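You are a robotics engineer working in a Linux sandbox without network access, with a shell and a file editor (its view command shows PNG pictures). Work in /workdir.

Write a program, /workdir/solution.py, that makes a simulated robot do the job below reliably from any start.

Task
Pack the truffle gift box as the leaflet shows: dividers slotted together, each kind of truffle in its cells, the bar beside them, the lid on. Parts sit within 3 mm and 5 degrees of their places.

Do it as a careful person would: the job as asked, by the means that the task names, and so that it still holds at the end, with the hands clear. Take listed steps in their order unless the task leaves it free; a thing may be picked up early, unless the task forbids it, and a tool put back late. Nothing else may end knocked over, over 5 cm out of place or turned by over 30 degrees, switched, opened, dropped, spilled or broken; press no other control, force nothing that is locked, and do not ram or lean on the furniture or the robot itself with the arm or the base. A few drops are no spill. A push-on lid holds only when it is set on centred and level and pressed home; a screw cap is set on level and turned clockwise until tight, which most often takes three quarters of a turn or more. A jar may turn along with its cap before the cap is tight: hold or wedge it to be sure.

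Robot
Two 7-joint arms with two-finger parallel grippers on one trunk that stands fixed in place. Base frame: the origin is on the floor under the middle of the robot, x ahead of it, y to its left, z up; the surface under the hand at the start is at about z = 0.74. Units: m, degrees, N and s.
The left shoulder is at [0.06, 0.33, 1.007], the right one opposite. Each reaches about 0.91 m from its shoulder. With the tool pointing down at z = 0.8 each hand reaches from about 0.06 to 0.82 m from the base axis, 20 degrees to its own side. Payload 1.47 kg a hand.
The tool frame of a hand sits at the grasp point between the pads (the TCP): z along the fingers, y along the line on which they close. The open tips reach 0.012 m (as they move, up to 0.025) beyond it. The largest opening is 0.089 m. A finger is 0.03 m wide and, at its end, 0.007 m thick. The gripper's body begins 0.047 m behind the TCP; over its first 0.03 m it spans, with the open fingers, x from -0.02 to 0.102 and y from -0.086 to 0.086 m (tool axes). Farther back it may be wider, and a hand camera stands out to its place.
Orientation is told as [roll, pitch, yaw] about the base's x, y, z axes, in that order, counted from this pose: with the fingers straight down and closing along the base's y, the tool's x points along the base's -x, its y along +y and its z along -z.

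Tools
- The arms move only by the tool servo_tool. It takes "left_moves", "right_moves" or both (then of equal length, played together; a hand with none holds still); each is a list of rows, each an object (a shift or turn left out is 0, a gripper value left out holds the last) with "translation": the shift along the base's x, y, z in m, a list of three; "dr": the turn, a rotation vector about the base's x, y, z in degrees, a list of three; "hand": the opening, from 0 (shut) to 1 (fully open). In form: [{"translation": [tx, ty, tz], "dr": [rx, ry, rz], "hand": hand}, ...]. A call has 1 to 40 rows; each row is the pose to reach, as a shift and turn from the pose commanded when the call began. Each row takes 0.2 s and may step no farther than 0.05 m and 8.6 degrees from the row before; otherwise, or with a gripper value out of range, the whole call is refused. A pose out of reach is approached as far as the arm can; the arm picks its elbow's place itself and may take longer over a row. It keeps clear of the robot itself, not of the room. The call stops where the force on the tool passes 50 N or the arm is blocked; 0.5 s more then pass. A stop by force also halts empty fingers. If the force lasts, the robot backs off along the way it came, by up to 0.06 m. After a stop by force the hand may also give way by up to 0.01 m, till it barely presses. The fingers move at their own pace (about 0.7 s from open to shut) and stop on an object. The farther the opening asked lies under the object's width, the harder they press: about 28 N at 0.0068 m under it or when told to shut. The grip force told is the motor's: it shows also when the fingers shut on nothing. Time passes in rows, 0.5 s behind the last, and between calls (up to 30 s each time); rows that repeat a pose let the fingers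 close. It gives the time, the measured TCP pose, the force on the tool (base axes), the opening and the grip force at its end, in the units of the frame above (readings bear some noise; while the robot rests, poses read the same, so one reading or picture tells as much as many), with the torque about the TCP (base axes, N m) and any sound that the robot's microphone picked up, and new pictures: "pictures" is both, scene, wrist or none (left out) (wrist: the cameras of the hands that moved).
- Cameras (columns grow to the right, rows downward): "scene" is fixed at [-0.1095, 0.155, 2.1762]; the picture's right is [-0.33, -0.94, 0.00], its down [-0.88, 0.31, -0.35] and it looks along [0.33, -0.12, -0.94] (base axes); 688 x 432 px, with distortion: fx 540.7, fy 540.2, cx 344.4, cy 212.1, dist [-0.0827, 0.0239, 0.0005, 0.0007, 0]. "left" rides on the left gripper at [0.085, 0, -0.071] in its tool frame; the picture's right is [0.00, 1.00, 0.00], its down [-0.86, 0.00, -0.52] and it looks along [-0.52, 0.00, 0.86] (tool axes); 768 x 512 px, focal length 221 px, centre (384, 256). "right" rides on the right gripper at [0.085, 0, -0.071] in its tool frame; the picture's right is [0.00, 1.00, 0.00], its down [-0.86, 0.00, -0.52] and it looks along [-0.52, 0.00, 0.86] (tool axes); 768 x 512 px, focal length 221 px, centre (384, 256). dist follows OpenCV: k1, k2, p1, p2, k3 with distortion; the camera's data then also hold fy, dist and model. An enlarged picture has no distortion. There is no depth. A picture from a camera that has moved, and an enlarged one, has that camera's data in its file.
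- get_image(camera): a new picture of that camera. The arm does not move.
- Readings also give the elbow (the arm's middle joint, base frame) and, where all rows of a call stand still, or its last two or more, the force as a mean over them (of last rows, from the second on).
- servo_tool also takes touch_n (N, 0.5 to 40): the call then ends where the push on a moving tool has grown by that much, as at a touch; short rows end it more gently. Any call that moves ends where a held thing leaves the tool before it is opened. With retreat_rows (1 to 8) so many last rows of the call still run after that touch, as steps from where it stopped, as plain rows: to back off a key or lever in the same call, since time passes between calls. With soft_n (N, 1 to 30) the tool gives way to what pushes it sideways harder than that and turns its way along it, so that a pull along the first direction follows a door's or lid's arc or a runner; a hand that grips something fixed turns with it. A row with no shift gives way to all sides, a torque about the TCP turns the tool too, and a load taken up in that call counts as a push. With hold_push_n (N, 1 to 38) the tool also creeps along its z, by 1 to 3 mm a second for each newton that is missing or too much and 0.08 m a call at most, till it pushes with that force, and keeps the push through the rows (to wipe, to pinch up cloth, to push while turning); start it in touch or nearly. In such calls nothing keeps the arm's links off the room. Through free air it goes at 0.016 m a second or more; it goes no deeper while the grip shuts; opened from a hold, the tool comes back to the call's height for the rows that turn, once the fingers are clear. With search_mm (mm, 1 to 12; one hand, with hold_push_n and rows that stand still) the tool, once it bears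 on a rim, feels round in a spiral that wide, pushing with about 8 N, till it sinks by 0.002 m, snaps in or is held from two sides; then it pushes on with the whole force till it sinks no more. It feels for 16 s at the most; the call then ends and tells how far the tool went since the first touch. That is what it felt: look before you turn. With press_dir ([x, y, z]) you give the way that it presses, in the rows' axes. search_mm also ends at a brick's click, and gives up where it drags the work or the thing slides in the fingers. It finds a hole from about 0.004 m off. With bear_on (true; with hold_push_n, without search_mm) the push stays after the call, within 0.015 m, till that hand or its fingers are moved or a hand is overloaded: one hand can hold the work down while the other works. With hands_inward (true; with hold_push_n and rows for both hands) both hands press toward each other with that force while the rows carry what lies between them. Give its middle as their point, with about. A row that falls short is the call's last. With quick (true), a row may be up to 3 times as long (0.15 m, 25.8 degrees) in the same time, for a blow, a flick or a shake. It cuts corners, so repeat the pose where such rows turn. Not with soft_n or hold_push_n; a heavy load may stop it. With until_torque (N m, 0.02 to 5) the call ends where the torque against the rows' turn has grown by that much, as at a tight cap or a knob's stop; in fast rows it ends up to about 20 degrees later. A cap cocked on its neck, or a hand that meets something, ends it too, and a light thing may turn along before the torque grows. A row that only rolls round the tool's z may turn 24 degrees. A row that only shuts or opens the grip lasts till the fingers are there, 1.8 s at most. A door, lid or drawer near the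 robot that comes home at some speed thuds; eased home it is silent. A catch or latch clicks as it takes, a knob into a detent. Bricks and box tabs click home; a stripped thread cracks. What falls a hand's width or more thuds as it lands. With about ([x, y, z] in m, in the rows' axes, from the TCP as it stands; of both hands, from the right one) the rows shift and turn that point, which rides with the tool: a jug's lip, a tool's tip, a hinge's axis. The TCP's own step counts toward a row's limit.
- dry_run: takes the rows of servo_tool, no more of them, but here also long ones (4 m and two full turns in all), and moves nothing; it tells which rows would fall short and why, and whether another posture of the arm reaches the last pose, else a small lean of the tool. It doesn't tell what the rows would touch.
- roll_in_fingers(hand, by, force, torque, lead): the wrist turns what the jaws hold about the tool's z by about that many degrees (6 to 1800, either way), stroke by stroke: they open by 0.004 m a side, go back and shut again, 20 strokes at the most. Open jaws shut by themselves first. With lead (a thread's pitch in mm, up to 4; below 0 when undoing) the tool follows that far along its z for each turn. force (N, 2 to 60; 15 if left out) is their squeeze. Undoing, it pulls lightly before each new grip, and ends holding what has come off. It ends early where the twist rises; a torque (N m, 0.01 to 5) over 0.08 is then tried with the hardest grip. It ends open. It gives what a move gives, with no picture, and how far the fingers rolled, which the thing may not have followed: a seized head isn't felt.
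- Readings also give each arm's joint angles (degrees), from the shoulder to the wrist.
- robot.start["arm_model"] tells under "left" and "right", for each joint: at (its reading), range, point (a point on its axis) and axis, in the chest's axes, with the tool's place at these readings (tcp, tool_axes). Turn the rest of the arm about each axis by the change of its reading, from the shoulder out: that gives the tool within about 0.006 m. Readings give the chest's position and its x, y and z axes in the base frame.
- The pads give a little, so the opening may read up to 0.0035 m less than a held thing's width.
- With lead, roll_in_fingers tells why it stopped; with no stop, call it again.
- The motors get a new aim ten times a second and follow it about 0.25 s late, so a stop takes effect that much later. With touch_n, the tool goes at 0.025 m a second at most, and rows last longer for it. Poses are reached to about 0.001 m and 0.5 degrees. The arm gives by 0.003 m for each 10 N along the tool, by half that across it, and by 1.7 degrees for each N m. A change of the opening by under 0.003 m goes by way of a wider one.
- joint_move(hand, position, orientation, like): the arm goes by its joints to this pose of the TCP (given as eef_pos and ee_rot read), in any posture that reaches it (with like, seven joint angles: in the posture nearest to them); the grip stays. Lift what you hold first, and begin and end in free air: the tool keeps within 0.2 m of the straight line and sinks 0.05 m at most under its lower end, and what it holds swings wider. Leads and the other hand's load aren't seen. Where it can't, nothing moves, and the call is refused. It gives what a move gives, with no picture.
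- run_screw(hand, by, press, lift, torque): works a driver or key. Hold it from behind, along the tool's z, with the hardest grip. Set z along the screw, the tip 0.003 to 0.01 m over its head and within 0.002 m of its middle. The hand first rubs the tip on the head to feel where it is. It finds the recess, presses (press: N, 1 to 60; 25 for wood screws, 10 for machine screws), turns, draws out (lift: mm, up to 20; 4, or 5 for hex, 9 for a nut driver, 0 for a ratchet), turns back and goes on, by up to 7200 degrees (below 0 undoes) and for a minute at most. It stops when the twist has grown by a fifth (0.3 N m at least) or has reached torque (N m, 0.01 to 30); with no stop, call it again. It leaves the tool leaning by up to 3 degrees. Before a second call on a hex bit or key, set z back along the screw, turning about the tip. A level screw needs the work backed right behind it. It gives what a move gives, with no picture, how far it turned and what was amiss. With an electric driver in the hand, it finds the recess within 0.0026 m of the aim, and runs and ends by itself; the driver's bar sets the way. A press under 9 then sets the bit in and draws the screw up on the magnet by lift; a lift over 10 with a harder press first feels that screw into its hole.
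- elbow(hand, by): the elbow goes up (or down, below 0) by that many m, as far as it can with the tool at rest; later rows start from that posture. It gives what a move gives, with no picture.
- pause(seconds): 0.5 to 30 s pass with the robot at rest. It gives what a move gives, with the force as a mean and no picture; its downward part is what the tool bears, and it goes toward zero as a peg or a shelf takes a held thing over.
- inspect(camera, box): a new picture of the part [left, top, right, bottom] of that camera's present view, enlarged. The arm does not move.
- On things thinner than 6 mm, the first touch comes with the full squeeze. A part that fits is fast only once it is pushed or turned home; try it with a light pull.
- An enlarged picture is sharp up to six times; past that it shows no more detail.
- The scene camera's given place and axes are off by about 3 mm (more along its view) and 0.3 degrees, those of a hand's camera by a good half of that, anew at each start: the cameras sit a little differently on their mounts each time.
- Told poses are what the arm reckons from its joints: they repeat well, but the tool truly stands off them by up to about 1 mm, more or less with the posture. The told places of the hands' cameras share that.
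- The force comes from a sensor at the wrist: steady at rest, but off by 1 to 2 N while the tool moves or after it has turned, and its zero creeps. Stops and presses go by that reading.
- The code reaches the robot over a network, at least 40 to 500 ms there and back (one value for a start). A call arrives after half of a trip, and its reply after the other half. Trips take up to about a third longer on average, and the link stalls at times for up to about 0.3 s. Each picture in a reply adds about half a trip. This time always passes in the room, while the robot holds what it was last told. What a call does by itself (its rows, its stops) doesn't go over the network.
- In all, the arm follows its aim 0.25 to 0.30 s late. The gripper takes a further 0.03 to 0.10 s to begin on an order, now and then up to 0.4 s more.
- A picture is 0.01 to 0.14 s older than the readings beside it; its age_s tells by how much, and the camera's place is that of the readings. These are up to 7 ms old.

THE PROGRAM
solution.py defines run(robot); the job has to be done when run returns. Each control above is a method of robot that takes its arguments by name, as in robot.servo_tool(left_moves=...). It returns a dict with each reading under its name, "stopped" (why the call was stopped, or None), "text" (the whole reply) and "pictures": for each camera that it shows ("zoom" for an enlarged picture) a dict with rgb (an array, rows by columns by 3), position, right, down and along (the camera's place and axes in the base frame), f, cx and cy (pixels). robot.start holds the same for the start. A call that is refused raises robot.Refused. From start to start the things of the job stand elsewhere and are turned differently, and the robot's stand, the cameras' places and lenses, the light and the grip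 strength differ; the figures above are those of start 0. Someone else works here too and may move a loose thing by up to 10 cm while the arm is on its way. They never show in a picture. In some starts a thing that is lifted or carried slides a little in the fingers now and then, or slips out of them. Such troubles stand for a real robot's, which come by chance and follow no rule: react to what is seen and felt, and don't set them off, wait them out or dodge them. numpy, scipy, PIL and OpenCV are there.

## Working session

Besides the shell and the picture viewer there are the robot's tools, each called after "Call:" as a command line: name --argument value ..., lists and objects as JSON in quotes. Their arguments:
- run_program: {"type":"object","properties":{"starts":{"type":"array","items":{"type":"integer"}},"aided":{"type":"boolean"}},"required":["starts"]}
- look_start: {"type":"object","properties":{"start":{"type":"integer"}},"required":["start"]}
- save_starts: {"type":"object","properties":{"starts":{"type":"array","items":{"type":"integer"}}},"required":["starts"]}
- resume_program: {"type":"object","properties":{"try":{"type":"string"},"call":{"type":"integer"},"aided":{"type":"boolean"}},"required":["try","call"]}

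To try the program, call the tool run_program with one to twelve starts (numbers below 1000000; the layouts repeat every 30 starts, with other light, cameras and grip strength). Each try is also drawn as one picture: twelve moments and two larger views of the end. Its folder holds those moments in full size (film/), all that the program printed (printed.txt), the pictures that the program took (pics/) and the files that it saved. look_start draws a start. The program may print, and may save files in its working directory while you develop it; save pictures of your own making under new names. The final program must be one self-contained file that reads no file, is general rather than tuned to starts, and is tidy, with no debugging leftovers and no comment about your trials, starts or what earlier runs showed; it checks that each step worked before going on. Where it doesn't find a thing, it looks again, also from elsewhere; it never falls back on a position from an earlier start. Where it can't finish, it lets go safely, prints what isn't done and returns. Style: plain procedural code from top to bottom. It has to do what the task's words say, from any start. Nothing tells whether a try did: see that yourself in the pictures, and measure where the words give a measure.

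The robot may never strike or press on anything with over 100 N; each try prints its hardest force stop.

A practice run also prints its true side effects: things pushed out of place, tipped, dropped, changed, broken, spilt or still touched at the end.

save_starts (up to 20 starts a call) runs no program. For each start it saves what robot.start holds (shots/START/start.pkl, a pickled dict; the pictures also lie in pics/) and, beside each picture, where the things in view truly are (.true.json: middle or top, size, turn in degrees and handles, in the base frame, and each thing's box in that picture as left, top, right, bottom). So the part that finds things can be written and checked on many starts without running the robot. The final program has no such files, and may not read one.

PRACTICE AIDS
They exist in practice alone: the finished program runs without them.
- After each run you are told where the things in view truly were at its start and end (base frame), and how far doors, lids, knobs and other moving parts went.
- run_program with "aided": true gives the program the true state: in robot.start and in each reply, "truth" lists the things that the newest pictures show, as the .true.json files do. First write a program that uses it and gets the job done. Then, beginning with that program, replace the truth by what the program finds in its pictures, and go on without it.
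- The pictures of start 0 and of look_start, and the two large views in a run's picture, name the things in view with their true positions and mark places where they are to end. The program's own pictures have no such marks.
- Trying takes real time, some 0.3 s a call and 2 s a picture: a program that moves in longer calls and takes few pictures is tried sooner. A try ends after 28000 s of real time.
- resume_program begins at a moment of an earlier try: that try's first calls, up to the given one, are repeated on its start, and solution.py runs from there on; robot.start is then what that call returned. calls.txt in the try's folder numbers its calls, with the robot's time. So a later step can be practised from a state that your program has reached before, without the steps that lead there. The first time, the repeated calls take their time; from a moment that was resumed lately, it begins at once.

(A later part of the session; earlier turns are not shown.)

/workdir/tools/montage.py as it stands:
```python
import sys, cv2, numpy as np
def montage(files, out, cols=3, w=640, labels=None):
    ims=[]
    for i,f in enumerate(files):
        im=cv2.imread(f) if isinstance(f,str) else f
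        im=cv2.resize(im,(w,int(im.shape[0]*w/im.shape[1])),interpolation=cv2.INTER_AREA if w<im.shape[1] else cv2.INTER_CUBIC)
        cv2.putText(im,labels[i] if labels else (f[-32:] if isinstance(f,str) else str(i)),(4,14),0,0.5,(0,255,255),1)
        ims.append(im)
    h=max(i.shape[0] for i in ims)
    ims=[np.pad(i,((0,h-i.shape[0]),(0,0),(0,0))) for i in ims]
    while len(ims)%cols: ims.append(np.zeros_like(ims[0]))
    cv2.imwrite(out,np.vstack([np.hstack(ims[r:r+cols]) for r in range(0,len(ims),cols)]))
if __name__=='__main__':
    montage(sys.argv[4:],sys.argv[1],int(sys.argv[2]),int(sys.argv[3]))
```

```bash
cd /workdir && cat parts/50_job* parts/52_div* parts/54_truffles*
```

```text
# ---------------------------------------------------------------- getting ready

# The wrist's angle, and the camera's place from the box.
CALIBRATION_VIEWS = ((300, [-0.03, -0.05, 0.27]), (210, [-0.02, 0.05, 0.3]), (120, [-0.06, -0.03, 0.24]),
                     (45, [0.02, 0.0, 0.3]), (90, [-0.06, 0.06, 0.21]))


def begin(robot):
    state.robot, state.reply, state.things = robot, robot.start, []
    state.aim = {hand: tool(hand) for hand in HANDS}
    state.held, state.watching = dict.fromkeys(HANDS), None
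    state.packed, state.flat_spots, state.false_spots = [], [], []
    state.mount = {hand: np.eye(4) for hand in HANDS}
    state.lens = {hand: make_view(hand, robot.start['pictures'][hand], []) for hand in HANDS}
    for hand in HANDS:
        state.lens[hand].camera = inv(tool(hand)) @ state.lens[hand].camera


def find_things(views):
    """Makes a model of the table from these pictures; True if every large thing shows well in them."""
    state.white = {hand: white_of([view for view in views if view.hand == hand]) for hand in HANDS}
    worst, foot = search(views, LEAFLET_MARKS, [0])
    things = [thing('leaflet', foot @ turn('y', LEAFLET_LEAN), LEAFLET),
              thing('wall', foot @ shift(WALL_BEHIND_LEAFLET - 0.01), WALL)]
    for name, blocks, pattern in (('box', BOX, BOX_MARKS), ('rack', RACK + racked(range(6)), rack_marks(range(6))),
                                  ('lid', LID, LID_MARKS), ('bar', BAR, BAR_MARKS)):
        score, frame = search(views, pattern, range(0, 360, 4), things)
        things.append(thing(name, frame, blocks, marks=pattern))
        setattr(state, name, things[-1])
        worst = min(worst, score)
    state.things = things if worst > 0.35 else []
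    return worst > 0.35


def calibrate(hand):
    """Finds how the camera sits on this hand, from pictures of the box with the hand turned all ways."""
    park(OTHER[hand])
    for _ in range(3):
        before, views = state.box.frame, []
        for wrist, offset in CALIBRATION_VIEWS:
            yaws = bearing(hand, before[:3, 3]) + wrist + np.array([-20, 0, 20])
            views.append(look_from(hand, extent_of(state.box, 0.01), offset, yaws=yaws))
        if fit(views, state.box, mount_spread=ROUGH_MOUNT) > 0.7:
            return
        state.box.frame, state.mount[hand] = before, np.eye(4)
        look_again(state.box, hand)
    raise Stuck(f'the {hand} camera cannot be calibrated on the box')


def measure_wall(hand):
    """Finds the dark line where the table meets the wall, to the left of the leaflet."""
    wall = named('wall')[0]
    grid = 0.001 * np.moveaxis(np.mgrid[-10:45, 230:470:4, 0:1], 0, -1)[:, :, 0]
    view = look_from(hand, apply(wall.frame, grid[::18, ::59].reshape(-1, 3)), [-0.13, 0, 0.27])
    brightness = tints(sample(view.rgb, project(view, apply(wall.frame, grid))))[..., 2]
    profile = np.percentile(brightness - brightness[-1], 75, axis=1)
    if profile.min() < -0.1:
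        wall.frame = wall.frame @ shift(grid[profile.argmin(), 0, 0])


def get_ready():
    for hand in HANDS:
        move(hand, shift(z=1.15 - state.aim[hand][2, 3]) @ state.aim[hand], step=0.04, opening=0.01)
    for hand in HANDS:
        take_posture(hand, PARKING[hand])
    for aside in (0, 0.06, -0.06):
        views = survey(aside)
        if find_things(views):
            break
    else:
        raise Stuck('the parts are not all to be seen')
    seek_truffles(views)
    calibrate('right')
    calibrate('left')
    measure_wall('left')


# ---------------------------------------------------------------- dividers

NUDGES = ((0, 0), (0, 0), (0.0008, 0), (-0.0008, 0), (0, 0.0012), (0, -0.0012), (0.0016, 0), (-0.0016, 0))


def make_divider(index):
    """A short divider fits either way round; a long one is held between two crossings, with its near end in view."""
    if index < 4:
        blocks, holds = SHORT, [(0, 0), (0, 180)]
        seats = [shift(SHORT_PLACES[index], 0, FLOOR) @ turn('z', yaw) for yaw in (90, -90)]
        notches = [(x, 0, DIVIDER_HEIGHT - z) for x in LONG_PLACES for z in (0.001, 0.003, 0.005)]
    else:
        blocks, holds = LONG, [(-0.0265, 0), (0.0195, 180)]
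        seats = [shift(LONG_MIDDLE, LONG_PLACES[index - 4], FLOOR)]
        notches = [(x - LONG_MIDDLE, 0, z) for x in SHORT_PLACES for z in (0.002, 0.004, 0.006)]
    return thing('divider', state.rack.frame @ rack_slot(index), blocks,
                 index=index, colour=GOLD, depth=0.01, holds=holds, seats=seats, signs=np.array(notches))


def pick_divider(hand, divider):
    rack, slot, rest = state.rack, rack_slot(divider.index), range(divider.index + 1, 6)
    outline = outline_of(hand, thickness_of(divider) + FINGER_ROOM)
    beside = [thing('rack', inv(slot), RACK + racked(rest))]
    grips = [(cost, slot @ grip) for cost, grip in top_grips(hand, divider) if clearance(grip, outline, beside, -1) > 0]
    rack.blocks, rack.marks = RACK + racked([divider.index, *rest]), rack_marks([divider.index, *rest])
    held = pick(hand, rack, grips, thickness_of(divider))
    rack.blocks, rack.marks, divider.frame = RACK + racked(rest), rack_marks(rest), rack.frame @ slot
    if not held:
        return None
    state.things.append(divider)
    hold_square(hand, divider)
    move(hand, backed(state.aim[hand], 0.03), step=0.006)
    return hand


def insert_divider(hand, divider):
    """Feels the divider into its guides and presses it down; True if it is seen to be home."""
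    hover = shift(-0.016 * np.sign(divider.grip[0, 0]), 0.014, 0.036)
    for nudge in NUDGES:
        seat = line_up(hand, divider, hover, SPREAD * [3, 0.4, 2, 0.7, 3, 0.4])
        goal = state.box.frame @ seat @ shift(*nudge) @ inv(divider.grip)
        play(hand, path(hand, state.aim[hand], raised(goal, 0.03), 0.006) + [raised(goal, 0.026)] * 2)
        if lower(hand, goal, 3) < 0.0203 and lower(hand, raised(goal, -0.004), 8) < 0.006:
            let_go(hand, thickness_of(divider) + FINGER_ROOM)
            move(hand, raised(goal, 0.04))
            return joins_box(box_views(hand, extent_of(state.box)), divider, seat, SPREAD * [0.3, 1, 2, 2, 3, 1])
        move(hand, raised(goal, 0.036), step=0.006)
    raise Stuck('a divider does not go in')


def fit_dividers(indices):
    for index in indices:
        if state.watching != 'right':
            park('right')
            locate(state.rack, 'left')
            watch_box('right')
        put_in('left', make_divider(index), pick_divider, pick_cuboid, insert_divider)


# ---------------------------------------------------------------- picking truffles

TRUFFLE_OPENING, CELL_OPENING = 0.040, 0.0355
TRUFFLE_SIDES = ([-0.08, -0.04, 0.15], [0.01, 0.08, 0.15])
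ANY_TILT, UPRIGHT = 3.0, 0.01
TIPPING, LYING = 50, 75
ON_TABLE_OR_TRAY = TABLE + np.array([0.0163, 0.0224])
CELLS = [(row, PATTERN[row].index(kind)) for kind in KINDS for row in range(3)]


def cell_frame(row, column):
    return shift(COLUMNS[column], ROWS[row], FLOOR - CUP_FOOT[1])


def cell_place(cell):
    return (state.box.frame @ cell_frame(*cell))[:3, 3]


def over_box(place):
    return (abs(apply(inv(state.box.frame), place)[:2]) < [0.123, 0.081]).all()


def stands(truffle):
    return tilt_of(truffle.frame[:3, 2]) < TIPPING


def seek_truffles(views):
    """Adds the likeliest spots in these views until twelve truffles are accounted for."""
    known = [item.frame[:3, 3] for item in named('truffle')] + [cell_place(cell) for cell in state.packed]
    spots = truffle_spots(views, named('leaflet') + named('lid') + named('rack') + named('bar'))
    if spots:
        heap = np.median(known or [place for _, place, _ in spots[:8]], 0)
        spots = [spot for spot in spots if all(norm((spot[1] - place)[:2]) > 0.024 for place in known + state.false_spots)]
        spots.sort(key=lambda spot: -spot[0] * np.exp(-(norm(spot[1] - heap) / 0.45) ** 2))
        state.things += [thing('truffle', shift(*place), TRUFFLE, kind=kind, confirmed=False)
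                         for _, place, kind in spots[:12 - len(known)]]


def seek_missing(truffle):
    """Forgets a truffle that is not where it was thought to be, and looks round that place."""
    forget(truffle)
    hand = call_hand(truffle.frame[:3, 3], 'right')
    around = np.append(truffle.frame[:2, 3], TABLE) + CUBE * [0.13, 0.13, 0]
    seek_truffles([look_from(hand, around, side) for side in WIDE_SIDES])


def update_truffle(truffle, views, spread):
    """Fits the truffle to the views; True if there is one."""
    score, frame, kind = fit_truffle(views, truffle.frame[:3, 3], spread, named('leaflet'))
    if score < 0.1 or not 0.011 < frame[2, 3] - TABLE < 0.075:
        return False
    truffle.frame = frame if tilt_of(frame[:3, 2]) > TIPPING else shift(*frame[:3, 3])
    truffle.kind, truffle.confirmed = kind, True
    return True


def truffle_grips(truffle):
    """Grips on the ball: by the finger tips along its axis, or else such that it can be stood up.

    The corners of the pads, pointing down, reach into a cell along its diagonal.
    """
    tip, to_truffle, grips = tip_depth(0.031), pose(truffle.frame[:3, :3].T), []
    for yaw in heading(state.box.frame[:3, 0]) + np.arange(0, 360, 15):
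        if stands(truffle):
            grips.append((0, tool_at((0, 0, tip + 0.0015), yaw)))
        for pitch, high in itertools.product(range(-45, 46, 15), (-0.002, 0.0015)):
            asides = [0.008 * np.sin(np.radians(pitch))] + [0.0125 * np.sign(pitch)] * (abs(pitch) >= 30)
            for aside in asides:
                grip = to_truffle @ tool_at((0, 0, 0), yaw, pitch) @ shift(aside, 0, -tip - high)
                cost = 800 + 8 * tilt_of(-grip[:3, 2]) + 600 * grip[2, 1] ** 2 + 30000 * high + 300 * (abs(aside) > 0.01)
                grips.append((cost, grip))
    return grips


def close_on_truffle(hand, truffle, goal):
    """Goes down to the goal and holds the truffle lightly; True if it is held."""
    opening = width(hand)
    move(hand, backed(goal, 0.018))
    if lower(hand, goal, 4) < 0.003:
        set_fingers(hand, 0.028)
        if reading(hand, 'grip_force') < 8:
            set_fingers(hand, 0.024)
        if width(hand) > 0.025 and reading(hand, 'grip_force') > 5:
            take_hold(hand, truffle)
            move(hand, raised(state.aim[hand], 0.025), step=0.008)
            return True
    set_fingers(hand, opening)
    move(hand, backed(goal, 0.04))
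    return False


def pick_truffle(hand, truffle, views):
    """Takes a truffle that was measured in these views; False if it has moved or is not held."""
    place = truffle.frame[:3, 3]
    cell = min(CELLS, key=lambda cell: norm(cell_place(cell) - place))
    in_cell = norm(cell_place(cell) - place) < 0.012
    grip = approach(hand, truffle, truffle_grips(truffle), CELL_OPENING if in_cell else TRUFFLE_OPENING, 0.04)
    if grip is None and in_cell:
        centre_in_cell(hand, truffle, cell)
        return False
    if grip is None:
        raise Stuck(f'a {KINDS[truffle.kind]} truffle cannot be got at')
    last = snap(hand, extent_of(truffle, 0.012))
    score, frame, _ = fit_truffle([last], place, [0.003, 0.0002, ANY_TILT], named('leaflet'))
    if score < 0.05 or norm(frame[:3, 3] - place) > (0.009 if in_cell else 0.004):
        return False
    _, frame, _ = fit_truffle([last] + views, place, [0.002, 0.002, ANY_TILT], named('leaflet'))
    truffle.frame = pose(truffle.frame[:3, :3], place if in_cell else frame[:3, 3])
    if stands(truffle) and min(abs(frame[2, 3] - ON_TABLE_OR_TRAY)) < 0.0014 and not over_box(place):
        state.flat_spots.append(frame[:3, 3])
    return close_on_truffle(hand, truffle, truffle.frame @ grip)


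def stand_up(hand, truffle):
    """Puts the held truffle down as upright as the hand can lean, where another has stood."""
    grip, options = inv(truffle.grip), []
    spots = [(0, spot) for spot in state.flat_spots] + [(600, truffle.taken_at)] * (not over_box(truffle.taken_at))
    for (cost, spot), yaw, lean in itertools.product(spots, range(0, 360, 30), range(0, 51, 10)):
        plain = tool_at((0, 0, 0), yaw)[:3, :3] @ truffle.grip[:3, :3]
        tilt = lean_to(plain[:, 2])
        if lean < tilt_of(plain[:, 2]) + 10:
            axes = Rotation.from_rotvec(-unit(tilt) * min(norm(tilt), np.radians(lean))).as_matrix() @ plain
            frame = pose(axes, spot + UP * (CUP_FOOT[1] - (SKIN @ axes[2]).min()))
            if all(norm((item.frame[:3, 3] - spot)[:2]) > 0.045 for item in named('truffle') if item is not truffle):
                left = tilt_of(axes[:, 2])
                askew = 20 * left if left < 35 else 1000 + 6 * max(0, left - LYING) + 4 * lean
                options.append((cost + askew + 1500 * norm(spot[:2] - [0.48, -0.25]), frame @ grip))
    goal = approach(hand, thing('spot', np.eye(4), []), options, TRUFFLE_OPENING, 0.03, TABLE + 0.005)
    if goal is None:
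        raise Stuck('there is no room to stand a truffle up')
    move(hand, raised(goal, 0.01), step=0.006)
    lower(hand, goal, 2.5, beyond=0.003)
    let_go(hand, TRUFFLE_OPENING)
    move(hand, backed(state.aim[hand], 0.04), step=0.008)
    truffle.frame = shift(*truffle.frame[:3, 3])


def next_truffle(kind):
    """The loose truffle to deal with: one astray in the box, the most upright of this kind, or a doubtful one."""
    loose = ([item for item in named('truffle') if over_box(item.frame[:3, 3])]
             or [item for item in named('truffle') if item.kind == kind]
             or [item for item in named('truffle') if not item.confirmed])
    return min(loose, key=lambda item: tilt_of(item.frame[:3, 2])) if loose else None


def fetch_truffle(kind):
    """Picks up a truffle of this kind, upright in the fingers; returns the hand that holds it."""
    for _ in range(20):
        truffle = next_truffle(kind)
        if truffle is None:
            state.things = [item for item in state.things if item.name != 'truffle']
            seek_truffles(survey())
            continue
        hand = call_hand(truffle.frame[:3, 3], 'right')
        views = [look_from(hand, extent_of(truffle, 0.014), side, TRUFFLE_OPENING) for side in TRUFFLE_SIDES]
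        if not update_truffle(truffle, views, [0.005, 0.004, ANY_TILT]):
            state.false_spots += [truffle.frame[:3, 3]] * (not truffle.confirmed)
            seek_missing(truffle)
            continue
        wanted = truffle.kind == kind and (state.flat_spots or truffle is next_truffle(kind))
        if (wanted or over_box(truffle.frame[:3, 3])) and pick_truffle(hand, truffle, views):
            if wanted and tilt_of(-truffle.grip[:3, 2]) < 7:
                return hand
            stand_up(hand, truffle)
    raise Stuck(f'no {KINDS[kind]} truffle can be picked up')


# ---------------------------------------------------------------- filling the cells

def hover_at_cell(hand, seats, grip, opening):
    """Goes over the first of these sets of seats that the hand reaches, and measures the box; returns the goal."""
    for _ in range(4):
        cleared = ([clear_of_box(hand, seat, grip, CELL_OPENING) for seat in choice] for choice in seats)
        seat = next((seat for seat in (seat_for(hand, choice, grip) for choice in cleared) if seat is not None), None)
        if seat is None or not travel(hand, raised(state.box.frame @ seat @ grip, 0.038), opening,
                                      then=[state.box.frame @ seat @ grip]):
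            raise Stuck('there is no way to a cell')
        before = state.box.frame
        if box_views(hand, extent_of(state.box)) and difference(before, state.box.frame)[0] < 0.005:
            return state.box.frame @ seat @ grip
    raise Stuck('the box cannot be measured')


def set_in_cell(hand, cell):
    """Lowers the held truffle as far as the fingers can open there and lets it go; for a far cell the hand leans."""
    grip, foot = inv(state.held[hand].grip), shift(z=CUP_FOOT[1])
    outward = turn('z', bearing(hand, cell_place(cell)) - heading(state.box.frame[:3, 0]))
    seats = [[raised(cell_frame(*cell), 0.0005) @ foot @ outward @ turn('y', -lean) @ inv(outward) @ inv(foot)
              @ turn('z', yaw - yaw_and_lean(grip)[0]) for yaw in range(0, 360, 90)] for lean in range(0, 25, 4)]
    goal = hover_at_cell(hand, seats, grip, None)
    move(hand, raised(goal, 0.026))
    lower(hand, goal, 4)
    let_go(hand, CELL_OPENING)
    move(hand, raised(goal, 0.03))


def centre_in_cell(hand, truffle, cell):
    """Shuts the fingers lightly over the middle of the cell, along it and across, which slides the truffle there."""
    offset = apply(inv(state.box.frame @ cell_frame(*cell)), truffle.frame[:3, 3])
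    truffle.frame = pose(truffle.frame[:3, :3], cell_place(cell))
    for yaw, off in zip((90, 0), abs(offset)):
        if off > 0.0008:
            opening = min(0.045, CELL_OPENING + 2 * off)
            seats = [[cell_frame(*cell) @ turn('z', yaw + askew + flip) for flip in (0, 180)]
                     for askew in (0, 15, -15, 30, -30)]
            goal = hover_at_cell(hand, seats, tool_at((0, 0, tip_depth(CELL_OPENING)), 0), opening)
            move(hand, raised(goal, 0.018))
            if lower(hand, goal, 3) < 0.002:
                set_fingers(hand, set_fingers(hand, 0.026) + 0.0035)
            move(hand, raised(goal, 0.03))


def look_into(hand, cell):
    """Looks into a cell from above; returns the truffle in it, or None."""
    view = view_from_above(hand, apply(cell_frame(*cell), CUBE * [0.055, 0.055, 0.017]), 0.14)
    middle = cell_place(cell)
    due = [item for item in named('truffle') if norm((item.frame[:3, 3] - middle)[:2]) < 0.024]
    found = thing('truffle', shift(*middle), TRUFFLE)
    if not update_truffle(found, [view], [0.004, 0.0003, ANY_TILT]) or norm(found.frame[:3, 3] - middle) > 0.024:
        for item in due:
            seek_missing(item)
        return None
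    for item in due:
        forget(item)
    state.things.append(found)
    if stands(found):
        update_truffle(found, [view], [0.002, 0.0003, UPRIGHT])
    return found


def fill_cell(cell):
    """Sees to it that the right truffle stands in the middle of this cell; True if it did so already."""
    kind, limit = PATTERN[cell[0]][cell[1]], 0.0015
    blocks = moved_blocks(cell_frame(*cell), [block(13, 13, (-17, 14), HIDDEN)])
    if cell in state.packed:
        state.packed.remove(cell)
        state.box.blocks.remove(blocks[0])
        state.things.append(thing('truffle', shift(*cell_place(cell)), TRUFFLE, kind=kind, confirmed=True))
        limit = 0.0023
    for attempt in range(10):
        hand = call_hand(cell_place(cell), 'right')
        truffle = look_into(hand, cell)
        offset = norm((truffle.frame[:3, 3] - cell_place(cell))[:2]) if truffle else np.inf
        if offset > 0.01 or truffle.kind != kind or not stands(truffle):
            try:
                set_in_cell(fetch_truffle(kind), cell)
            except Dropped as dropped:
                seek_missing(dropped.args[0])
        elif offset > limit:
            centre_in_cell(hand, truffle, cell)
            limit = min(0.0023, limit + 0.0003)
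        else:
            forget(truffle)
            state.box.blocks += blocks
            state.packed.append(cell)
            return attempt == 0
    raise Stuck(f'a cell cannot be filled with its {KINDS[kind]} truffle')


def pack_truffles():
    """Fills the cells kind by kind, and goes over them until all are found right."""
    for _ in range(4):
        if all([fill_cell(cell) for cell in CELLS]):
            return
    raise Stuck('the truffles do not stay in their cells')
```

```bash
cd /workdir && cat parts/56_bar* parts/60_run* build.sh drv/dev.py drv/e8.py tools/see.py tools/dev.py
```

```text
# ---------------------------------------------------------------- the bar

def pick_bar(hand, bar):
    park(OTHER[hand])
    locate(bar, hand)
    if not pick(hand, bar, top_grips(hand, bar, range(-28, 29, 4), (0, -8, 8)), thickness_of(bar)):
        return None
    hold_square(hand, bar)
    move(hand, backed(state.aim[hand], 0.03), step=0.008)
    return hand


def insert_bar(hand, bar):
    seat = line_up(hand, bar, shift(z=0.042), SPREAD * [2, 0.4, 2, 2, 3, 0.5])
    goal = state.box.frame @ clear_of_box(hand, seat, inv(bar.grip), 0.026) @ inv(bar.grip)
    move(hand, raised(goal, 0.03))
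    lower(hand, goal, 5)
    let_go(hand, 0.026)
    move(hand, raised(goal, 0.04))
    view = view_from_above(hand, apply(seat, CUBE * [0.085, 0.085, 0.027]), 0.22)
    return joins_box([view], bar, seat, SPREAD * [3, 3, 0, 0, 0, 3])


def pack_bar():
    bar = state.bar
    bar.colour, bar.depth = ORANGE, 0.007
    bar.holds = list(itertools.product((0, 0.015, -0.015, 0.03, -0.03, 0.042, -0.042), (0, 180)))
    bar.seats = [shift(BAR_PLACE, 0, FLOOR) @ turn('z', yaw) for yaw in (90, -90)]
    bar.signs = np.array([(x, y, 0.027) for x in np.arange(-0.04, 0.04, 0.001) for y in (-0.002, 0.002)])
    put_in('right', bar, pick_bar, pick_cuboid, insert_bar)


# ---------------------------------------------------------------- the lid

BOW_WIDTH = 0.036


def bow_grips(hand, lid):
    grips = [tool_at((0, 0, 0.0415 + tip_depth(0.03)), yaw) for yaw in range(0, 360, 90)]
    return [(0, grip) for grip in grips if seat_for(hand, lid.seats, grip) is not None]


def lift_lid(hand, lid):
    take_hold(hand, lid)
    move(hand, raised(state.aim[hand], 0.04), step=0.008)
    return hand


def pick_lid(hand, lid):
    park(OTHER[hand])
    locate(lid, hand)
    return lift_lid(hand, lid) if pick(hand, lid, bow_grips(hand, lid), BOW_WIDTH) else None


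def pick_fallen_lid(hand, lid):
    grip = approach(hand, lid, bow_grips(hand, lid), BOW_WIDTH + FINGER_ROOM)
    if grip is None:
        return None
    fit([snap(hand, extent_of(lid, 0.01))], lid, SPREAD * 2, reach=0.006)
    return lift_lid(hand, lid) if grasp(hand, lid.frame @ grip, BOW_WIDTH) else None


def set_lid_on(hand, lid):
    """Sets the lid on level and presses it home; True if it is seen to be there."""
    for _ in range(4):
        seat = line_up(hand, lid, shift(z=0.04), SPREAD * [2, 2, 2, 3, 3, 3])
        goal = state.box.frame @ seat @ inv(lid.grip)
        move(hand, raised(goal, 0.034))
        if lower(hand, goal, 6) < 0.003:
            lower(hand, raised(goal, -0.008), 15)
            let_go(hand, BOW_WIDTH + FINGER_ROOM)
            move(hand, raised(goal, 0.05))
            return is_home([snap(h, extent_of(lid, 0.01)) for h in (hand, OTHER[hand])], lid, seat, SPREAD * 2)
        move(hand, raised(goal, 0.04), step=0.006)
    raise Stuck('the lid does not go on')


def close_lid():
    lid = state.lid
    lid.colour, lid.seats = PURPLE, [shift(z=FLOOR) @ turn('z', yaw) for yaw in (0, 180)]
    put_in('left', lid, pick_lid, pick_fallen_lid, set_lid_on)


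# ---------------------------------------------------------------- the job

def withdraw(hand):
    """Sets down what the hand still holds, and takes the hand out of the way."""
    try:
        if state.held[hand]:
            lower(hand, shift(z=TABLE - state.aim[hand][2, 3]) @ state.aim[hand], 3)
            let_go(hand, width(hand) + FINGER_ROOM)
            move(hand, backed(state.aim[hand], 0.04))
        travel(hand, PARKING[hand])
    except Dropped:
        withdraw(hand)


def run(robot):
    begin(robot)
    steps = [('finding the parts', get_ready, ()),
             ('the short dividers', fit_dividers, [range(4)]),
             ('the long dividers', fit_dividers, [range(4, 6)]),
             ('the truffles', pack_truffles, ()),
             ('the bar', pack_bar, ()),
             ('the lid', close_lid, ())]
    for number, (_, step, arguments) in enumerate(steps):
        try:
            step(*arguments)
        except (Stuck, robot.Refused) as trouble:
            print(f'Stopped: {trouble}. Not done:', ', '.join(name for name, _, _ in steps[number:]))
            break
    else:
        print('The box is packed and closed.')
    for hand in HANDS:
        withdraw(hand)
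#!/bin/bash
# usage: build.sh [driver ...]
cd /workdir; cat parts/*.py > solution.py
for d in "$@"; do cat drv/$d.py >> solution.py; done
python3 -m py_compile solution.py && wc -l solution.py


import pickle, time, copy, traceback, sys
np.set_printoptions(suppress=True, linewidth=160, precision=4)
LOG = []
NOTES = open('notes.txt', 'w', buffering=1)
def note(*a):
    print('%4d %6.1f' % (state.robot.n, state.reply['time']), *a, file=NOTES)
def alarm(*a):
    note('!!', *a); print(state.robot.n, *a)
def mm(f):
    return 'None' if f is None else '(%.1f %.1f %.1f | %.1f %.1f %.1f)' % (*(f[:3, 3] * 1000), *Rotation.from_matrix(f[:3, :3]).as_rotvec(degrees=True))
def plain(ns): return {k: copy.deepcopy(v) for k, v in vars(ns).items() if k not in ('marks', 'shares', 'rgb', 'hands')}
_take_view = take_view
def take_view(hand, window):
    v = _take_view(hand, window)
    v.index = len(LOG)
    LOG.append(dict(view=plain(v), rgb=cv2.imencode('.jpg', v.rgb.astype(np.uint8), [1, 95])[1], hands=[plain(h) for h in v.hands], things=[plain(t) for t in state.things], white=copy.deepcopy(getattr(state, 'white', None)), time=state.reply['time'], call=state.robot.n, truth=state.robot.last.get('truth')))
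    return v
_fit = fit
def fit(views, item, *a, **k):
    f0 = item.frame
    q = _fit(views, item, *a, **k)
    note('  fit', item.name, [v.index for v in views], '%.2f' % q, mm(inv(f0) @ item.frame))
    for v in views:
        LOG[v.index].setdefault('fits', []).append((plain(item), v.camera.copy(), [plain(t) for t in state.things if t is not item]))
    return q
_search = search
def search(views, *a, **k):
    q, f = _search(views, *a, **k)
    note('  search', [v.index for v in views], '%.2f' % q, mm(f))
    return q, f
_fit_truffle = fit_truffle
def fit_truffle(views, guess, *a, **k):
    q, f, kind = _fit_truffle(views, guess, *a, **k)
    note('  truffle', [v.index for v in views], KINDS[kind], '%.2f' % q, np.round(f[:3, 3] * 1000, 1), np.round((f[:3, 3] - guess) * 1000, 1), 'tilt %.0f' % tilt_of(f[:3, 2]))
    for v in views: LOG[v.index].setdefault('truffles', []).append(f)
    return q, f, kind
class Counter:
    def __init__(self, robot, n=0): self.__dict__.update(r=robot, n=n, last={})
    def __getattr__(self, name):
        a = getattr(self.r, name)
        if not callable(a) or name == 'Refused': return a
        def call(*x, **k):
            self.n += 1; out = a(*x, **k); self.last = out
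            if name == 'dry_run' and 'every row is in reach' not in out['text']: note('  dry:', out['text'][:170])
            if name == 'servo_tool' and out['stopped']:
                (note if 'as was asked' in out['stopped'] else alarm)('  STOP', out['stopped'][:60])
            if name == 'servo_tool':
                for key in out:
                    if 'sound' in key and out[key]: note('  sound', out[key])
            return out
        return call
def describe(x):
    if isinstance(x, np.ndarray) and x.shape == (4, 4): return mm(x)
    if isinstance(x, SimpleNamespace): return getattr(x, 'name', 'view')
    if isinstance(x, tuple): return '(' + ','.join(describe(y) for y in x) + ')'
    if isinstance(x, float): return '%.4f' % x
    return str(x)[:20] if not isinstance(x, list) else '[%d]' % len(x)
def traced(name, save=False, loud=False):
    if name not in globals(): return
    inner = globals()[name]
    def outer(*a, **k):
        (alarm if loud else note)('>', name, *[describe(x) for x in a], *(['j', np.round(reading(a[0], 'joint angles')).astype(int).tolist()] if save and a and a[0] in HANDS else []))
        if save: save_state()
        return inner(*a, **k)
    globals()[name] = outer
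def resulted(name):
    if name not in globals(): return
    inner = globals()[name]
    def outer(*a, **k):
        out = inner(*a, **k)
        note('   ', name, '->', describe(out), *(['F', reading(a[0], 'wrist_force'), 'w', width(a[0]), reading(a[0], 'grip_force')] if name in ('lower', 'set_fingers') else []))
        return out
    globals()[name] = outer
def save_state():
    keep = {k: v for k, v in vars(state).items() if k not in ('robot', 'lens', 'reply')}
    keep['lens'] = {h: SimpleNamespace(**{**vars(v), 'rgb': np.zeros((512, 768, 0))}) for h, v in state.lens.items()}
    keep['reply'] = {k: v for k, v in state.reply.items() if k != 'pictures'}
    pickle.dump(keep, open('state_%d.pkl' % state.robot.n, 'wb'))
def resume(robot, run, call):
    import glob
    vars(state).update(pickle.load(open(glob.glob(f'/workdir/runs/{run}*/state_{call}.pkl')[0], 'rb')))
    state.robot = Counter(robot, call)
for _n in ('put_in', 'fill_cell', 'pack_bar', 'close_lid', 'calibrate', 'withdraw', 'pack_truffles', 'fit_dividers'): traced(_n, save=True)
for _n in ('stand_up', 'seek_missing', 'look_again', 'find_fallen', 'hand_over'): traced(_n, loud=True, save=_n == 'find_fallen')
for _n in ('take_posture', 'locate', 'set_in_cell', 'insert_divider', 'survey', 'centre_in_cell', 'pick_cuboid', 'measure_wall'): traced(_n)
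for _n in ('lower', 'set_fingers', 'is_home', 'approach', 'grasp', 'hand_over', 'find_things'): resulted(_n)
_look_into = look_into
def look_into(hand, cell):
    t = _look_into(hand, cell)
    note('    look_into', hand, cell, *([KINDS[t.kind], np.round(1000 * apply(inv(state.box.frame @ cell_frame(*cell)), t.frame[:3, 3]), 1), 'tilt %.0f' % tilt_of(t.frame[:3, 2])] if t else [None]))
    return t
_fit_colour = fit_colour
def fit_colour(views, item):
    q = _fit_colour(views, item)
    note('  colour', item.name, [v.index for v in views], '%.2f' % q, mm(item.frame))
    for v in views: LOG[v.index].setdefault('fits', []).append((plain(item), v.camera.copy(), [plain(t) for t in state.things if t is not item]))
    return q
_turn_right_way = turn_right_way
def turn_right_way(views, item):
    note('  right way', _turn_right_way(views, item), mm(item.frame))
_init = Dropped.__init__
def _dropped(self, item): alarm('DROPPED', item.name, mm(item.frame)); _init(self, item)
Dropped.__init__ = _dropped
Dropped.__str__ = lambda self: 'dropped'
def guarded(job):
    try:
        job()
    except Exception:
        traceback.print_exc(file=NOTES); print(traceback.format_exc()[-400:])
    finally:
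        pickle.dump(LOG, open('log.pkl', 'wb'))
_run = run
def run(robot):
    guarded(lambda: _run(Counter(robot)))
def job(robot):
    resume(robot, '019_start4', 62)
    watch_box('right')
    d = pick_divider('left', 0)
    hand='left'
    seat = line_up(hand, d, divider_seats(0), shift(0, 0.014, 0.036), HELD_DIVIDER)
    goal = state.box.frame @ seat @ inv(d.grip)
    for z in (0.026,0.023,0.021,0.019,0.017,0.014,0.011,0.008,0.004,0):
        move(hand, raised(goal, z), step=0.004)
        note(z, mm(inv(raised(goal,z))@tool(hand)), reading(hand,'wrist_force'), reading(hand,'ft_torque'))
        if z in (0.023,0.019,0.011,0):
            for h in HANDS: v=snap(h, apply(d.frame, CUBE*[0.012,0.012,0.012]+[0.071*np.sign(d.grip[0,0]),0,0.005]) if h==hand else extent_of(d,0.01))
def run(robot): guarded(lambda: job(robot))
# usage: see.py RUN cols width i j k ...   (draws logged views with their fits)
exec(open('tools/dev.py').read())
def load_log(run): return pickle.load(open(glob.glob(f'/workdir/runs/{run}*/log.pkl')[0],'rb'))
def log_view(e):
    v=SimpleNamespace(**e['view']); v.rgb=cv2.imdecode(e['rgb'],1).astype(np.float32); v.shares=None
    v.hands=[SimpleNamespace(**h) for h in e['hands']]; state.things=[SimpleNamespace(**t) for t in e['things']]; state.white=e['white']
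    return v
if __name__=='__main__':
    L=load_log(sys.argv[1]); ims=[]
    for a in sys.argv[4:]:
        e=L[int(a.rstrip('r'))]; v=log_view(e); im=np.ascontiguousarray(v.rgb.astype(np.uint8)[:,:,::-1])
        if not a.endswith('r'):
            for it,cam,others in {f[0]['name']:f for f in e.get('fits',[])}.values():
                v.camera=cam; state.things=[SimpleNamespace(**t) for t in others]; im=draw(v,SimpleNamespace(**it),0.0005,im)
            for f in e.get('truffles',[])[-1:]:
                im=draw_truffle(v,f)
        ims.append(im)
    montage(ims,'view/a.png',int(sys.argv[2]),int(sys.argv[3]),sys.argv[4:])
import sys,pickle,glob,json,time
sys.path.insert(0,'/workdir/tools')
for f in sorted(glob.glob('/workdir/parts/*.py')): exec(compile(open(f).read(),f,'exec'))
from montage import montage
np.set_printoptions(suppress=True,linewidth=170,precision=4)
def survey_log(s): return pickle.load(open([p for r in ('009','010','011') for p in glob.glob(f'/workdir/runs/{r}_start{s}/log.pkl')][0],'rb'))
def truth_of(s):
    out={}
    for c in ('scene','left','right'):
        for t in json.load(open(f'/workdir/shots/{s}/pics/000_{c}.true.json'))['things']: out[(t['name'],tuple(t['centre']))]=t
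    return list(out.values())
def dev_views(L):
    state.mount={'left':np.eye(4),'right':np.eye(4)}; V=[]
    for p in L:
        state.reply=p['state']
        V.append(make_view(p['hand'],p,[thing('hand',tool(h),gripper_blocks(float(reading(h,'width')))) for h in ('left','right')])); V[-1].p=p
    state.white={h:white_of([v for v in V[:5] if v.hand==h]) for h in ('left','right')}
    return V
def desc(f): return '%.3f %.3f %4.0f'%(f[0,3],f[1,3],heading(f[:3,0]))
COARSE=pickle.load(open('/workdir/view/coarse.pkl','rb'))
def draw(view,item,reach=0.001,im=None):
    if im is None: im=np.ascontiguousarray(np.clip(view.rgb,0,255).astype(np.uint8)[:,:,::-1])
    others=[t for t in state.things if t is not item]
    P,px,*_=visible_edges(view,item,others,reach)
    Q,N,_=find_edges(view,item,others,reach)
    for u in px: cv2.circle(im,tuple(np.round(u*16).astype(int)),16,(0,0,255),-1,cv2.LINE_AA,4)
    if len(Q):
        e=(apply(inv(view.camera)@item.frame,Q)*N).sum(1)
        for u,r in zip(project(view,apply(item.frame,Q)),e): cv2.circle(im,tuple(np.round(u*16).astype(int)),18,(0,255,0) if abs(r)<0.0005 else (255,255,0),-1,cv2.LINE_AA,4)
    return im
def draw_truffle(view,frame):
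    im=np.ascontiguousarray(np.clip(view.rgb,0,255).astype(np.uint8)[:,:,::-1])
    P=apply(frame,SKIN); front=((view.camera[:3,3]-P)*(SKIN_NORMALS@frame[:3,:3].T)).sum(1)>0
    for u,p in zip(project(view,P[front]),PAPER[front]): cv2.circle(im,tuple(np.round(u).astype(int)),2,(0,255,255) if p else (255,0,0),-1)
    return im
def scene(s):
    L=survey_log(s); c=COARSE[s]
    box=thing('box',c['box'],BOX); lid=thing('lid',c['lid'],LID); rack=thing('rack',c['rack'],RACK+racked(range(6))); bar=thing('bar',c['bar'],BAR)
    state.things=[thing('leaflet',c['leaf'],LEAFLET),box,lid,rack,bar]
    return L,dev_views(L)
def load_state(run,call):
    vars(state).update(pickle.load(open(glob.glob(f'/workdir/runs/{run}*/state_{call}.pkl')[0],'rb')))
def mm(f):
    return 'None' if f is None else '(%.1f %.1f %.1f | %.1f %.1f %.1f)' % (*(f[:3, 3] * 1000), *Rotation.from_matrix(f[:3, :3]).as_rotvec(degrees=True))
```

```bash
cd /workdir && grep -n "fill_cell" runs/023_start11/notes.txt | head -5; awk '/fill_cell/{f=1} f' runs/023_start11/notes.txt | cut -c1-170 | head -130
```

```text
132: 183  282.4 > fill_cell (0,0)
152: 219  340.6 > fill_cell (1,1)
173: 256  389.3 > fill_cell (2,2)
 183  282.4 > fill_cell (0,0)
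 188  291.7   fit box [51] 0.82 (-0.2 1.1 0.3 | -0.0 0.1 -0.1)
 188  291.7   truffle [51] cocoa -0.58 [500.3 262.  762.2] [14.9  7.8 -0.2] tilt 157
 188  291.7     look_into left (0, 0) None
 195  303.4 > take_posture right (380.0 -420.0 1120.0 | 127.3 127.3 0.0)
 199  309.6   truffle [52, 53] cocoa 0.72 [469.1 -39.  762.4] [-1.9 -1.   2.4] tilt 8
 201  312.2     approach -> (0.0 0.0 25.9 | 69.2 166.2 0.0)
 202  312.2   truffle [54] cocoa 0.70 [469.4 -39.2 762.4] [ 0.3 -0.2 -0.1] tilt 6
 202  312.2   truffle [54, 52, 53] cocoa 0.69 [469.1 -38.9 762.5] [0.  0.1 0.1] tilt 5
 204  316.7     lower -> 0.0004 F [0.  0.  0.2] w 0.0404 0.0
 205  317.9     set_fingers -> 0.0304 F [-0.2  0.   0.6] w 0.0304 4.8
 206  319.2     set_fingers -> 0.0304 F [-0.1  0.   0.2] w 0.0304 14.9
 207  320.9 > set_in_cell right (0,0)
 210  324.4   fit box [55] 0.84 (-0.1 -0.8 -0.7 | -0.2 0.2 -0.0)
 212  328.6     lower -> 0.0003 F [-0.1 -0.1 -0.2] w 0.0304 15.0
 213  329.9     set_fingers -> 0.0355 F [-0.1 -0.1  0.1] w 0.0355 0.1
 219  340.6   fit box [56] 0.82 (0.0 0.7 0.4 | 0.2 -0.2 0.1)
 219  340.6   truffle [56] cocoa 0.72 [485.1 254.3 762.1] [-0.1  0.1  0. ] tilt 9
 219  340.6   truffle [56] cocoa 0.71 [485.  254.4 762.1] [-0.1  0.1  0. ] tilt 0
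 219  340.6     look_into left (0, 0) cocoa [-0.1 -0.1  0. ] tilt 0
 219  340.6 > fill_cell (1,1)
 224  349.9   fit box [57] 0.83 (0.1 -0.0 -0.5 | -0.1 -0.1 0.1)
 224  349.9   truffle [57] cocoa -0.76 [446.  219.1 761.4] [10.1 13.9 -0. ] tilt 154
 224  349.9     look_into right (1, 1) None
 230  355.9   truffle [58, 59] cocoa 0.70 [409.7  21.8 755.7] [-4.3 -0.2 -4.3] tilt 72
 232  360.1     approach -> (-6.2 -17.0 13.8 | -113.0 -104.3 -55.6)
 233  360.1   truffle [60] cocoa 0.08 [409.   14.2 755.6] [-0.7 -7.6 -0.1] tilt 41
 239  366.2   truffle [61, 62] cocoa 0.68 [275.2 -34.1 756.2] [-12.8 -11.1  -3.8] tilt 3
 241  369.2     approach -> (0.0 0.0 25.9 | 46.7 173.8 0.0)
 242  369.2   truffle [63] cocoa 0.73 [275.5 -34.4 756.2] [ 0.2 -0.4 -0.1] tilt 2
 242  369.2   truffle [63, 61, 62] cocoa 0.73 [275.3 -34.2 756.2] [ 0.  -0.1 -0. ] tilt 3
 244  373.8     lower -> 0.0001 F [0.  0.2 0. ] w 0.0404 0.1
 245  375.0     set_fingers -> 0.0316 F [-0.1  0.1  0.1] w 0.0316 8.0
 246  376.7 > set_in_cell right (1,1)
 249  380.2   fit box [64] 0.75 (-0.0 -1.4 0.3 | 0.0 0.2 0.0)
 251  384.5     lower -> -0.0002 F [ 0.1  0.  -0.3] w 0.0316 7.6
 252  385.8     set_fingers -> 0.0355 F [0.1 0.2 0. ] w 0.0355 0.0
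 256  389.3   fit box [65] 0.90 (0.5 1.3 -0.1 | 0.0 -0.2 -0.1)
 256  389.3   truffle [65] cocoa 0.65 [434.4 204.8 761.7] [-1.5 -0.  -0. ] tilt 15
 256  389.3   truffle [65] cocoa 0.65 [434.5 204.9 761.6] [ 0.1  0.1 -0. ] tilt 0
 256  389.3     look_into right (1, 1) cocoa [-0.1 -1.4 -0.1] tilt 0
 256  389.3 > fill_cell (2,2)
 259  392.0   fit box [66] 0.68 (-0.5 -1.0 -0.3 | 0.0 -0.0 0.0)
 259  392.0   truffle [66] cocoa -0.76 [368.5 160.5 761.3] [-17.3   4.1  -0. ] tilt 151
 259  392.0     look_into right (2, 2) None
 265  397.8   truffle [67, 68] cocoa 0.73 [409.6  21.5 755.5] [-0.1 -0.3 -0.2] tilt 73
 267  401.9     approach -> (-6.3 -17.2 13.6 | -112.6 -103.8 -56.6)
 268  401.9   truffle [69] cocoa 0.07 [409.1  14.5 755.4] [-0.5 -7.  -0.1] tilt 41
 274  408.0   truffle [70, 71] cocoa 0.73 [409.6  21.8 755.3] [ 0.1  0.2 -0.2] tilt 73
 276  412.1     approach -> (-5.8 -17.4 13.6 | -111.6 -103.5 -55.4)
 277  412.1   truffle [72] cocoa 0.08 [409.   12.7 755.2] [-0.7 -9.1 -0.1] tilt 40
 283  418.0   truffle [73, 74] cocoa 0.73 [409.7  21.7 755.3] [ 0.  -0.1  0. ] tilt 72
 285  422.1     approach -> (-5.6 -17.3 13.6 | -111.5 -103.6 -54.9)
 286  422.1   truffle [75] cocoa 0.08 [409.1  13.4 755.2] [-0.6 -8.3 -0.1] tilt 41
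 292  428.2   truffle [76, 77] cocoa 0.73 [409.6  21.5 755.6] [-0.  -0.2  0.3] tilt 72
 294  432.2     approach -> (-6.8 -16.9 13.7 | -113.9 -104.3 -57.6)
 295  432.2   truffle [78] cocoa 0.08 [409.1  13.4 755.5] [-0.5 -8.1 -0.1] tilt 40
 301  438.6   truffle [79, 80] cocoa 0.73 [409.9  21.5 755.5] [ 0.3 -0.  -0.1] tilt 72
 303  442.6     approach -> (-6.5 -17.0 13.7 | -113.4 -104.2 -56.7)
 304  442.6   truffle [81] cocoa 0.08 [409.2  14.  755.4] [-0.7 -7.5 -0.1] tilt 41
 310  448.7   truffle [82, 83] cocoa 0.73 [409.8  21.5 755.4] [-0.2 -0.  -0.1] tilt 72
 312  452.6     approach -> (-6.3 -17.0 13.8 | -113.1 -104.2 -56.2)
 313  452.6   truffle [84] cocoa 0.08 [409.2  13.5 755.3] [-0.5 -8.  -0.1] tilt 41
 319  458.7   truffle [85, 86] cocoa 0.73 [409.6  21.7 755.3] [-0.2  0.2 -0. ] tilt 72
 321  462.7     approach -> (-6.1 -17.2 13.7 | -112.5 -103.9 -56.0)
 322  462.7   truffle [87] cocoa 0.08 [409.2  12.9 755.2] [-0.4 -8.8 -0.1] tilt 41
 328  468.8   truffle [88, 89] cocoa 0.73 [409.6  21.6 755.2] [-0.  -0.2 -0.1] tilt 72
 330  472.9     approach -> (-6.7 -16.9 13.8 | -113.7 -104.3 -57.0)
 331  472.9   truffle [90] cocoa 0.07 [409.4  12.8 755.1] [-0.2 -8.8 -0.1] tilt 41
 336  480.7 > take_posture right (380.0 -420.0 1120.0 | 127.3 127.3 0.0)
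 340  487.4   truffle [91, 92] cocoa 0.73 [409.7  21.6 755.3] [0.1 0.1 0.1] tilt 74
 342  491.4     approach -> (-5.3 -17.7 13.3 | -110.2 -102.8 -54.8)
 343  491.4   truffle [93] cocoa 0.09 [408.8  13.7 755.2] [-0.9 -7.9 -0.1] tilt 40
 349  497.9   truffle [94, 95] cocoa 0.73 [409.7  21.6 755.3] [ 0.  -0.  -0.1] tilt 72
 351  502.1     approach -> (-6.3 -17.0 13.8 | -113.1 -104.3 -56.0)
 352  502.1   truffle [96] cocoa 0.08 [408.9  13.4 755.2] [-0.8 -8.3 -0.1] tilt 41
 358  508.5   truffle [97, 98] cocoa 0.73 [409.5  21.6 755.5] [-0.2 -0.1  0.3] tilt 72
 360  512.8     approach -> (-6.2 -17.0 13.8 | -112.9 -104.2 -55.8)
 361  512.8   truffle [99] cocoa 0.07 [409.2  13.4 755.4] [-0.4 -8.2 -0.1] tilt 41
 367  519.0   truffle [100, 101] cocoa 0.73 [409.8  21.8 755.5] [0.2 0.3 0. ] tilt 72
 369  523.0     approach -> (-6.5 -16.9 13.8 | -113.5 -104.4 -56.4)
 370  523.0   truffle [102] cocoa 0.07 [409.1  14.5 755.4] [-0.7 -7.4 -0.1] tilt 40
 376  529.1   truffle [103, 104] cocoa 0.73 [409.6  21.6 755.3] [-0.2 -0.2 -0.2] tilt 73
 378  533.0     approach -> (-6.0 -17.3 13.5 | -111.9 -103.5 -56.1)
 379  533.0   truffle [105] cocoa 0.09 [409.2  12.6 755.2] [-0.4 -9.  -0.1] tilt 41
 385  539.3   truffle [106, 107] cocoa 0.73 [409.6  21.5 755.6] [-0.1 -0.1  0.3] tilt 72
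 387  543.3     approach -> (-6.6 -17.0 13.7 | -113.4 -104.1 -57.2)
 388  543.3   truffle [108] cocoa 0.09 [409.2  13.9 755.5] [-0.3 -7.6 -0.1] tilt 40
 394  549.5   truffle [109, 110] cocoa 0.73 [409.6  21.7 755.5] [ 0.   0.2 -0.1] tilt 72
 396  553.4     approach -> (-6.3 -17.1 13.7 | -112.8 -103.9 -56.5)
 397  553.4   truffle [111] cocoa 0.10 [409.   13.3 755.4] [-0.6 -8.4 -0.1] tilt 41
 403  559.5   truffle [112, 113] cocoa 0.73 [409.6  21.5 755.5] [-0.  -0.2  0. ] tilt 72
 405  563.3     approach -> (-6.1 -17.2 13.6 | -112.2 -103.7 -56.0)
 406  563.3   truffle [114] cocoa 0.09 [408.8  14.1 755.4] [-0.7 -7.4 -0.1] tilt 41
 412  569.7   truffle [115, 116] cocoa 0.73 [409.7  21.6 755.5] [ 0.2  0.1 -0. ] tilt 72
 414  573.5     approach -> (-6.3 -17.1 13.6 | -112.8 -103.9 -56.5)
 415  573.5   truffle [117] cocoa 0.09 [409.1  13.7 755.4] [-0.7 -7.9 -0.1] tilt 40
 421  579.9   truffle [118, 119] cocoa 0.73 [409.7  21.6 755.7] [ 0.  -0.   0.2] tilt 72
 423  583.7     approach -> (-6.4 -17.0 13.8 | -113.2 -104.2 -56.3)
 424  583.7   truffle [120] cocoa 0.09 [409.1  14.  755.6] [-0.6 -7.6 -0.1] tilt 41
 430  589.8   truffle [121, 122] cocoa 0.73 [409.8  21.6 755.5] [ 0.1 -0.  -0.2] tilt 72
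 432  593.8     approach -> (-6.3 -17.0 13.7 | -113.0 -104.1 -56.2)
 433  593.8   truffle [123] cocoa 0.05 [409.3  13.6 755.4] [-0.5 -8.  -0.1] tilt 40
 438  601.5 > take_posture right (380.0 -420.0 1120.0 | 127.3 127.3 0.0)
 442  610.6   truffle [124, 125] cocoa 0.73 [409.8  21.6 755.2] [ 0.   0.  -0.2] tilt 72
 444  614.7     approach -> (-6.7 -16.8 13.8 | -114.1 -104.5 -57.1)
 445  614.7   truffle [126] cocoa 0.08 [408.8  13.2 755.1] [-1.  -8.4 -0.1] tilt 41
 445  614.7 > withdraw left j [-8, -25, -12, 115, -5, 89, 72]
 447  616.4 > withdraw right j [47, 39, 10, 88, -23, 80, -24]
```

```bash
cd /workdir && python3 tools/see.py 023_start11 3 500 67 68 69 67r 68r 69r
```

```text
(no output)
```

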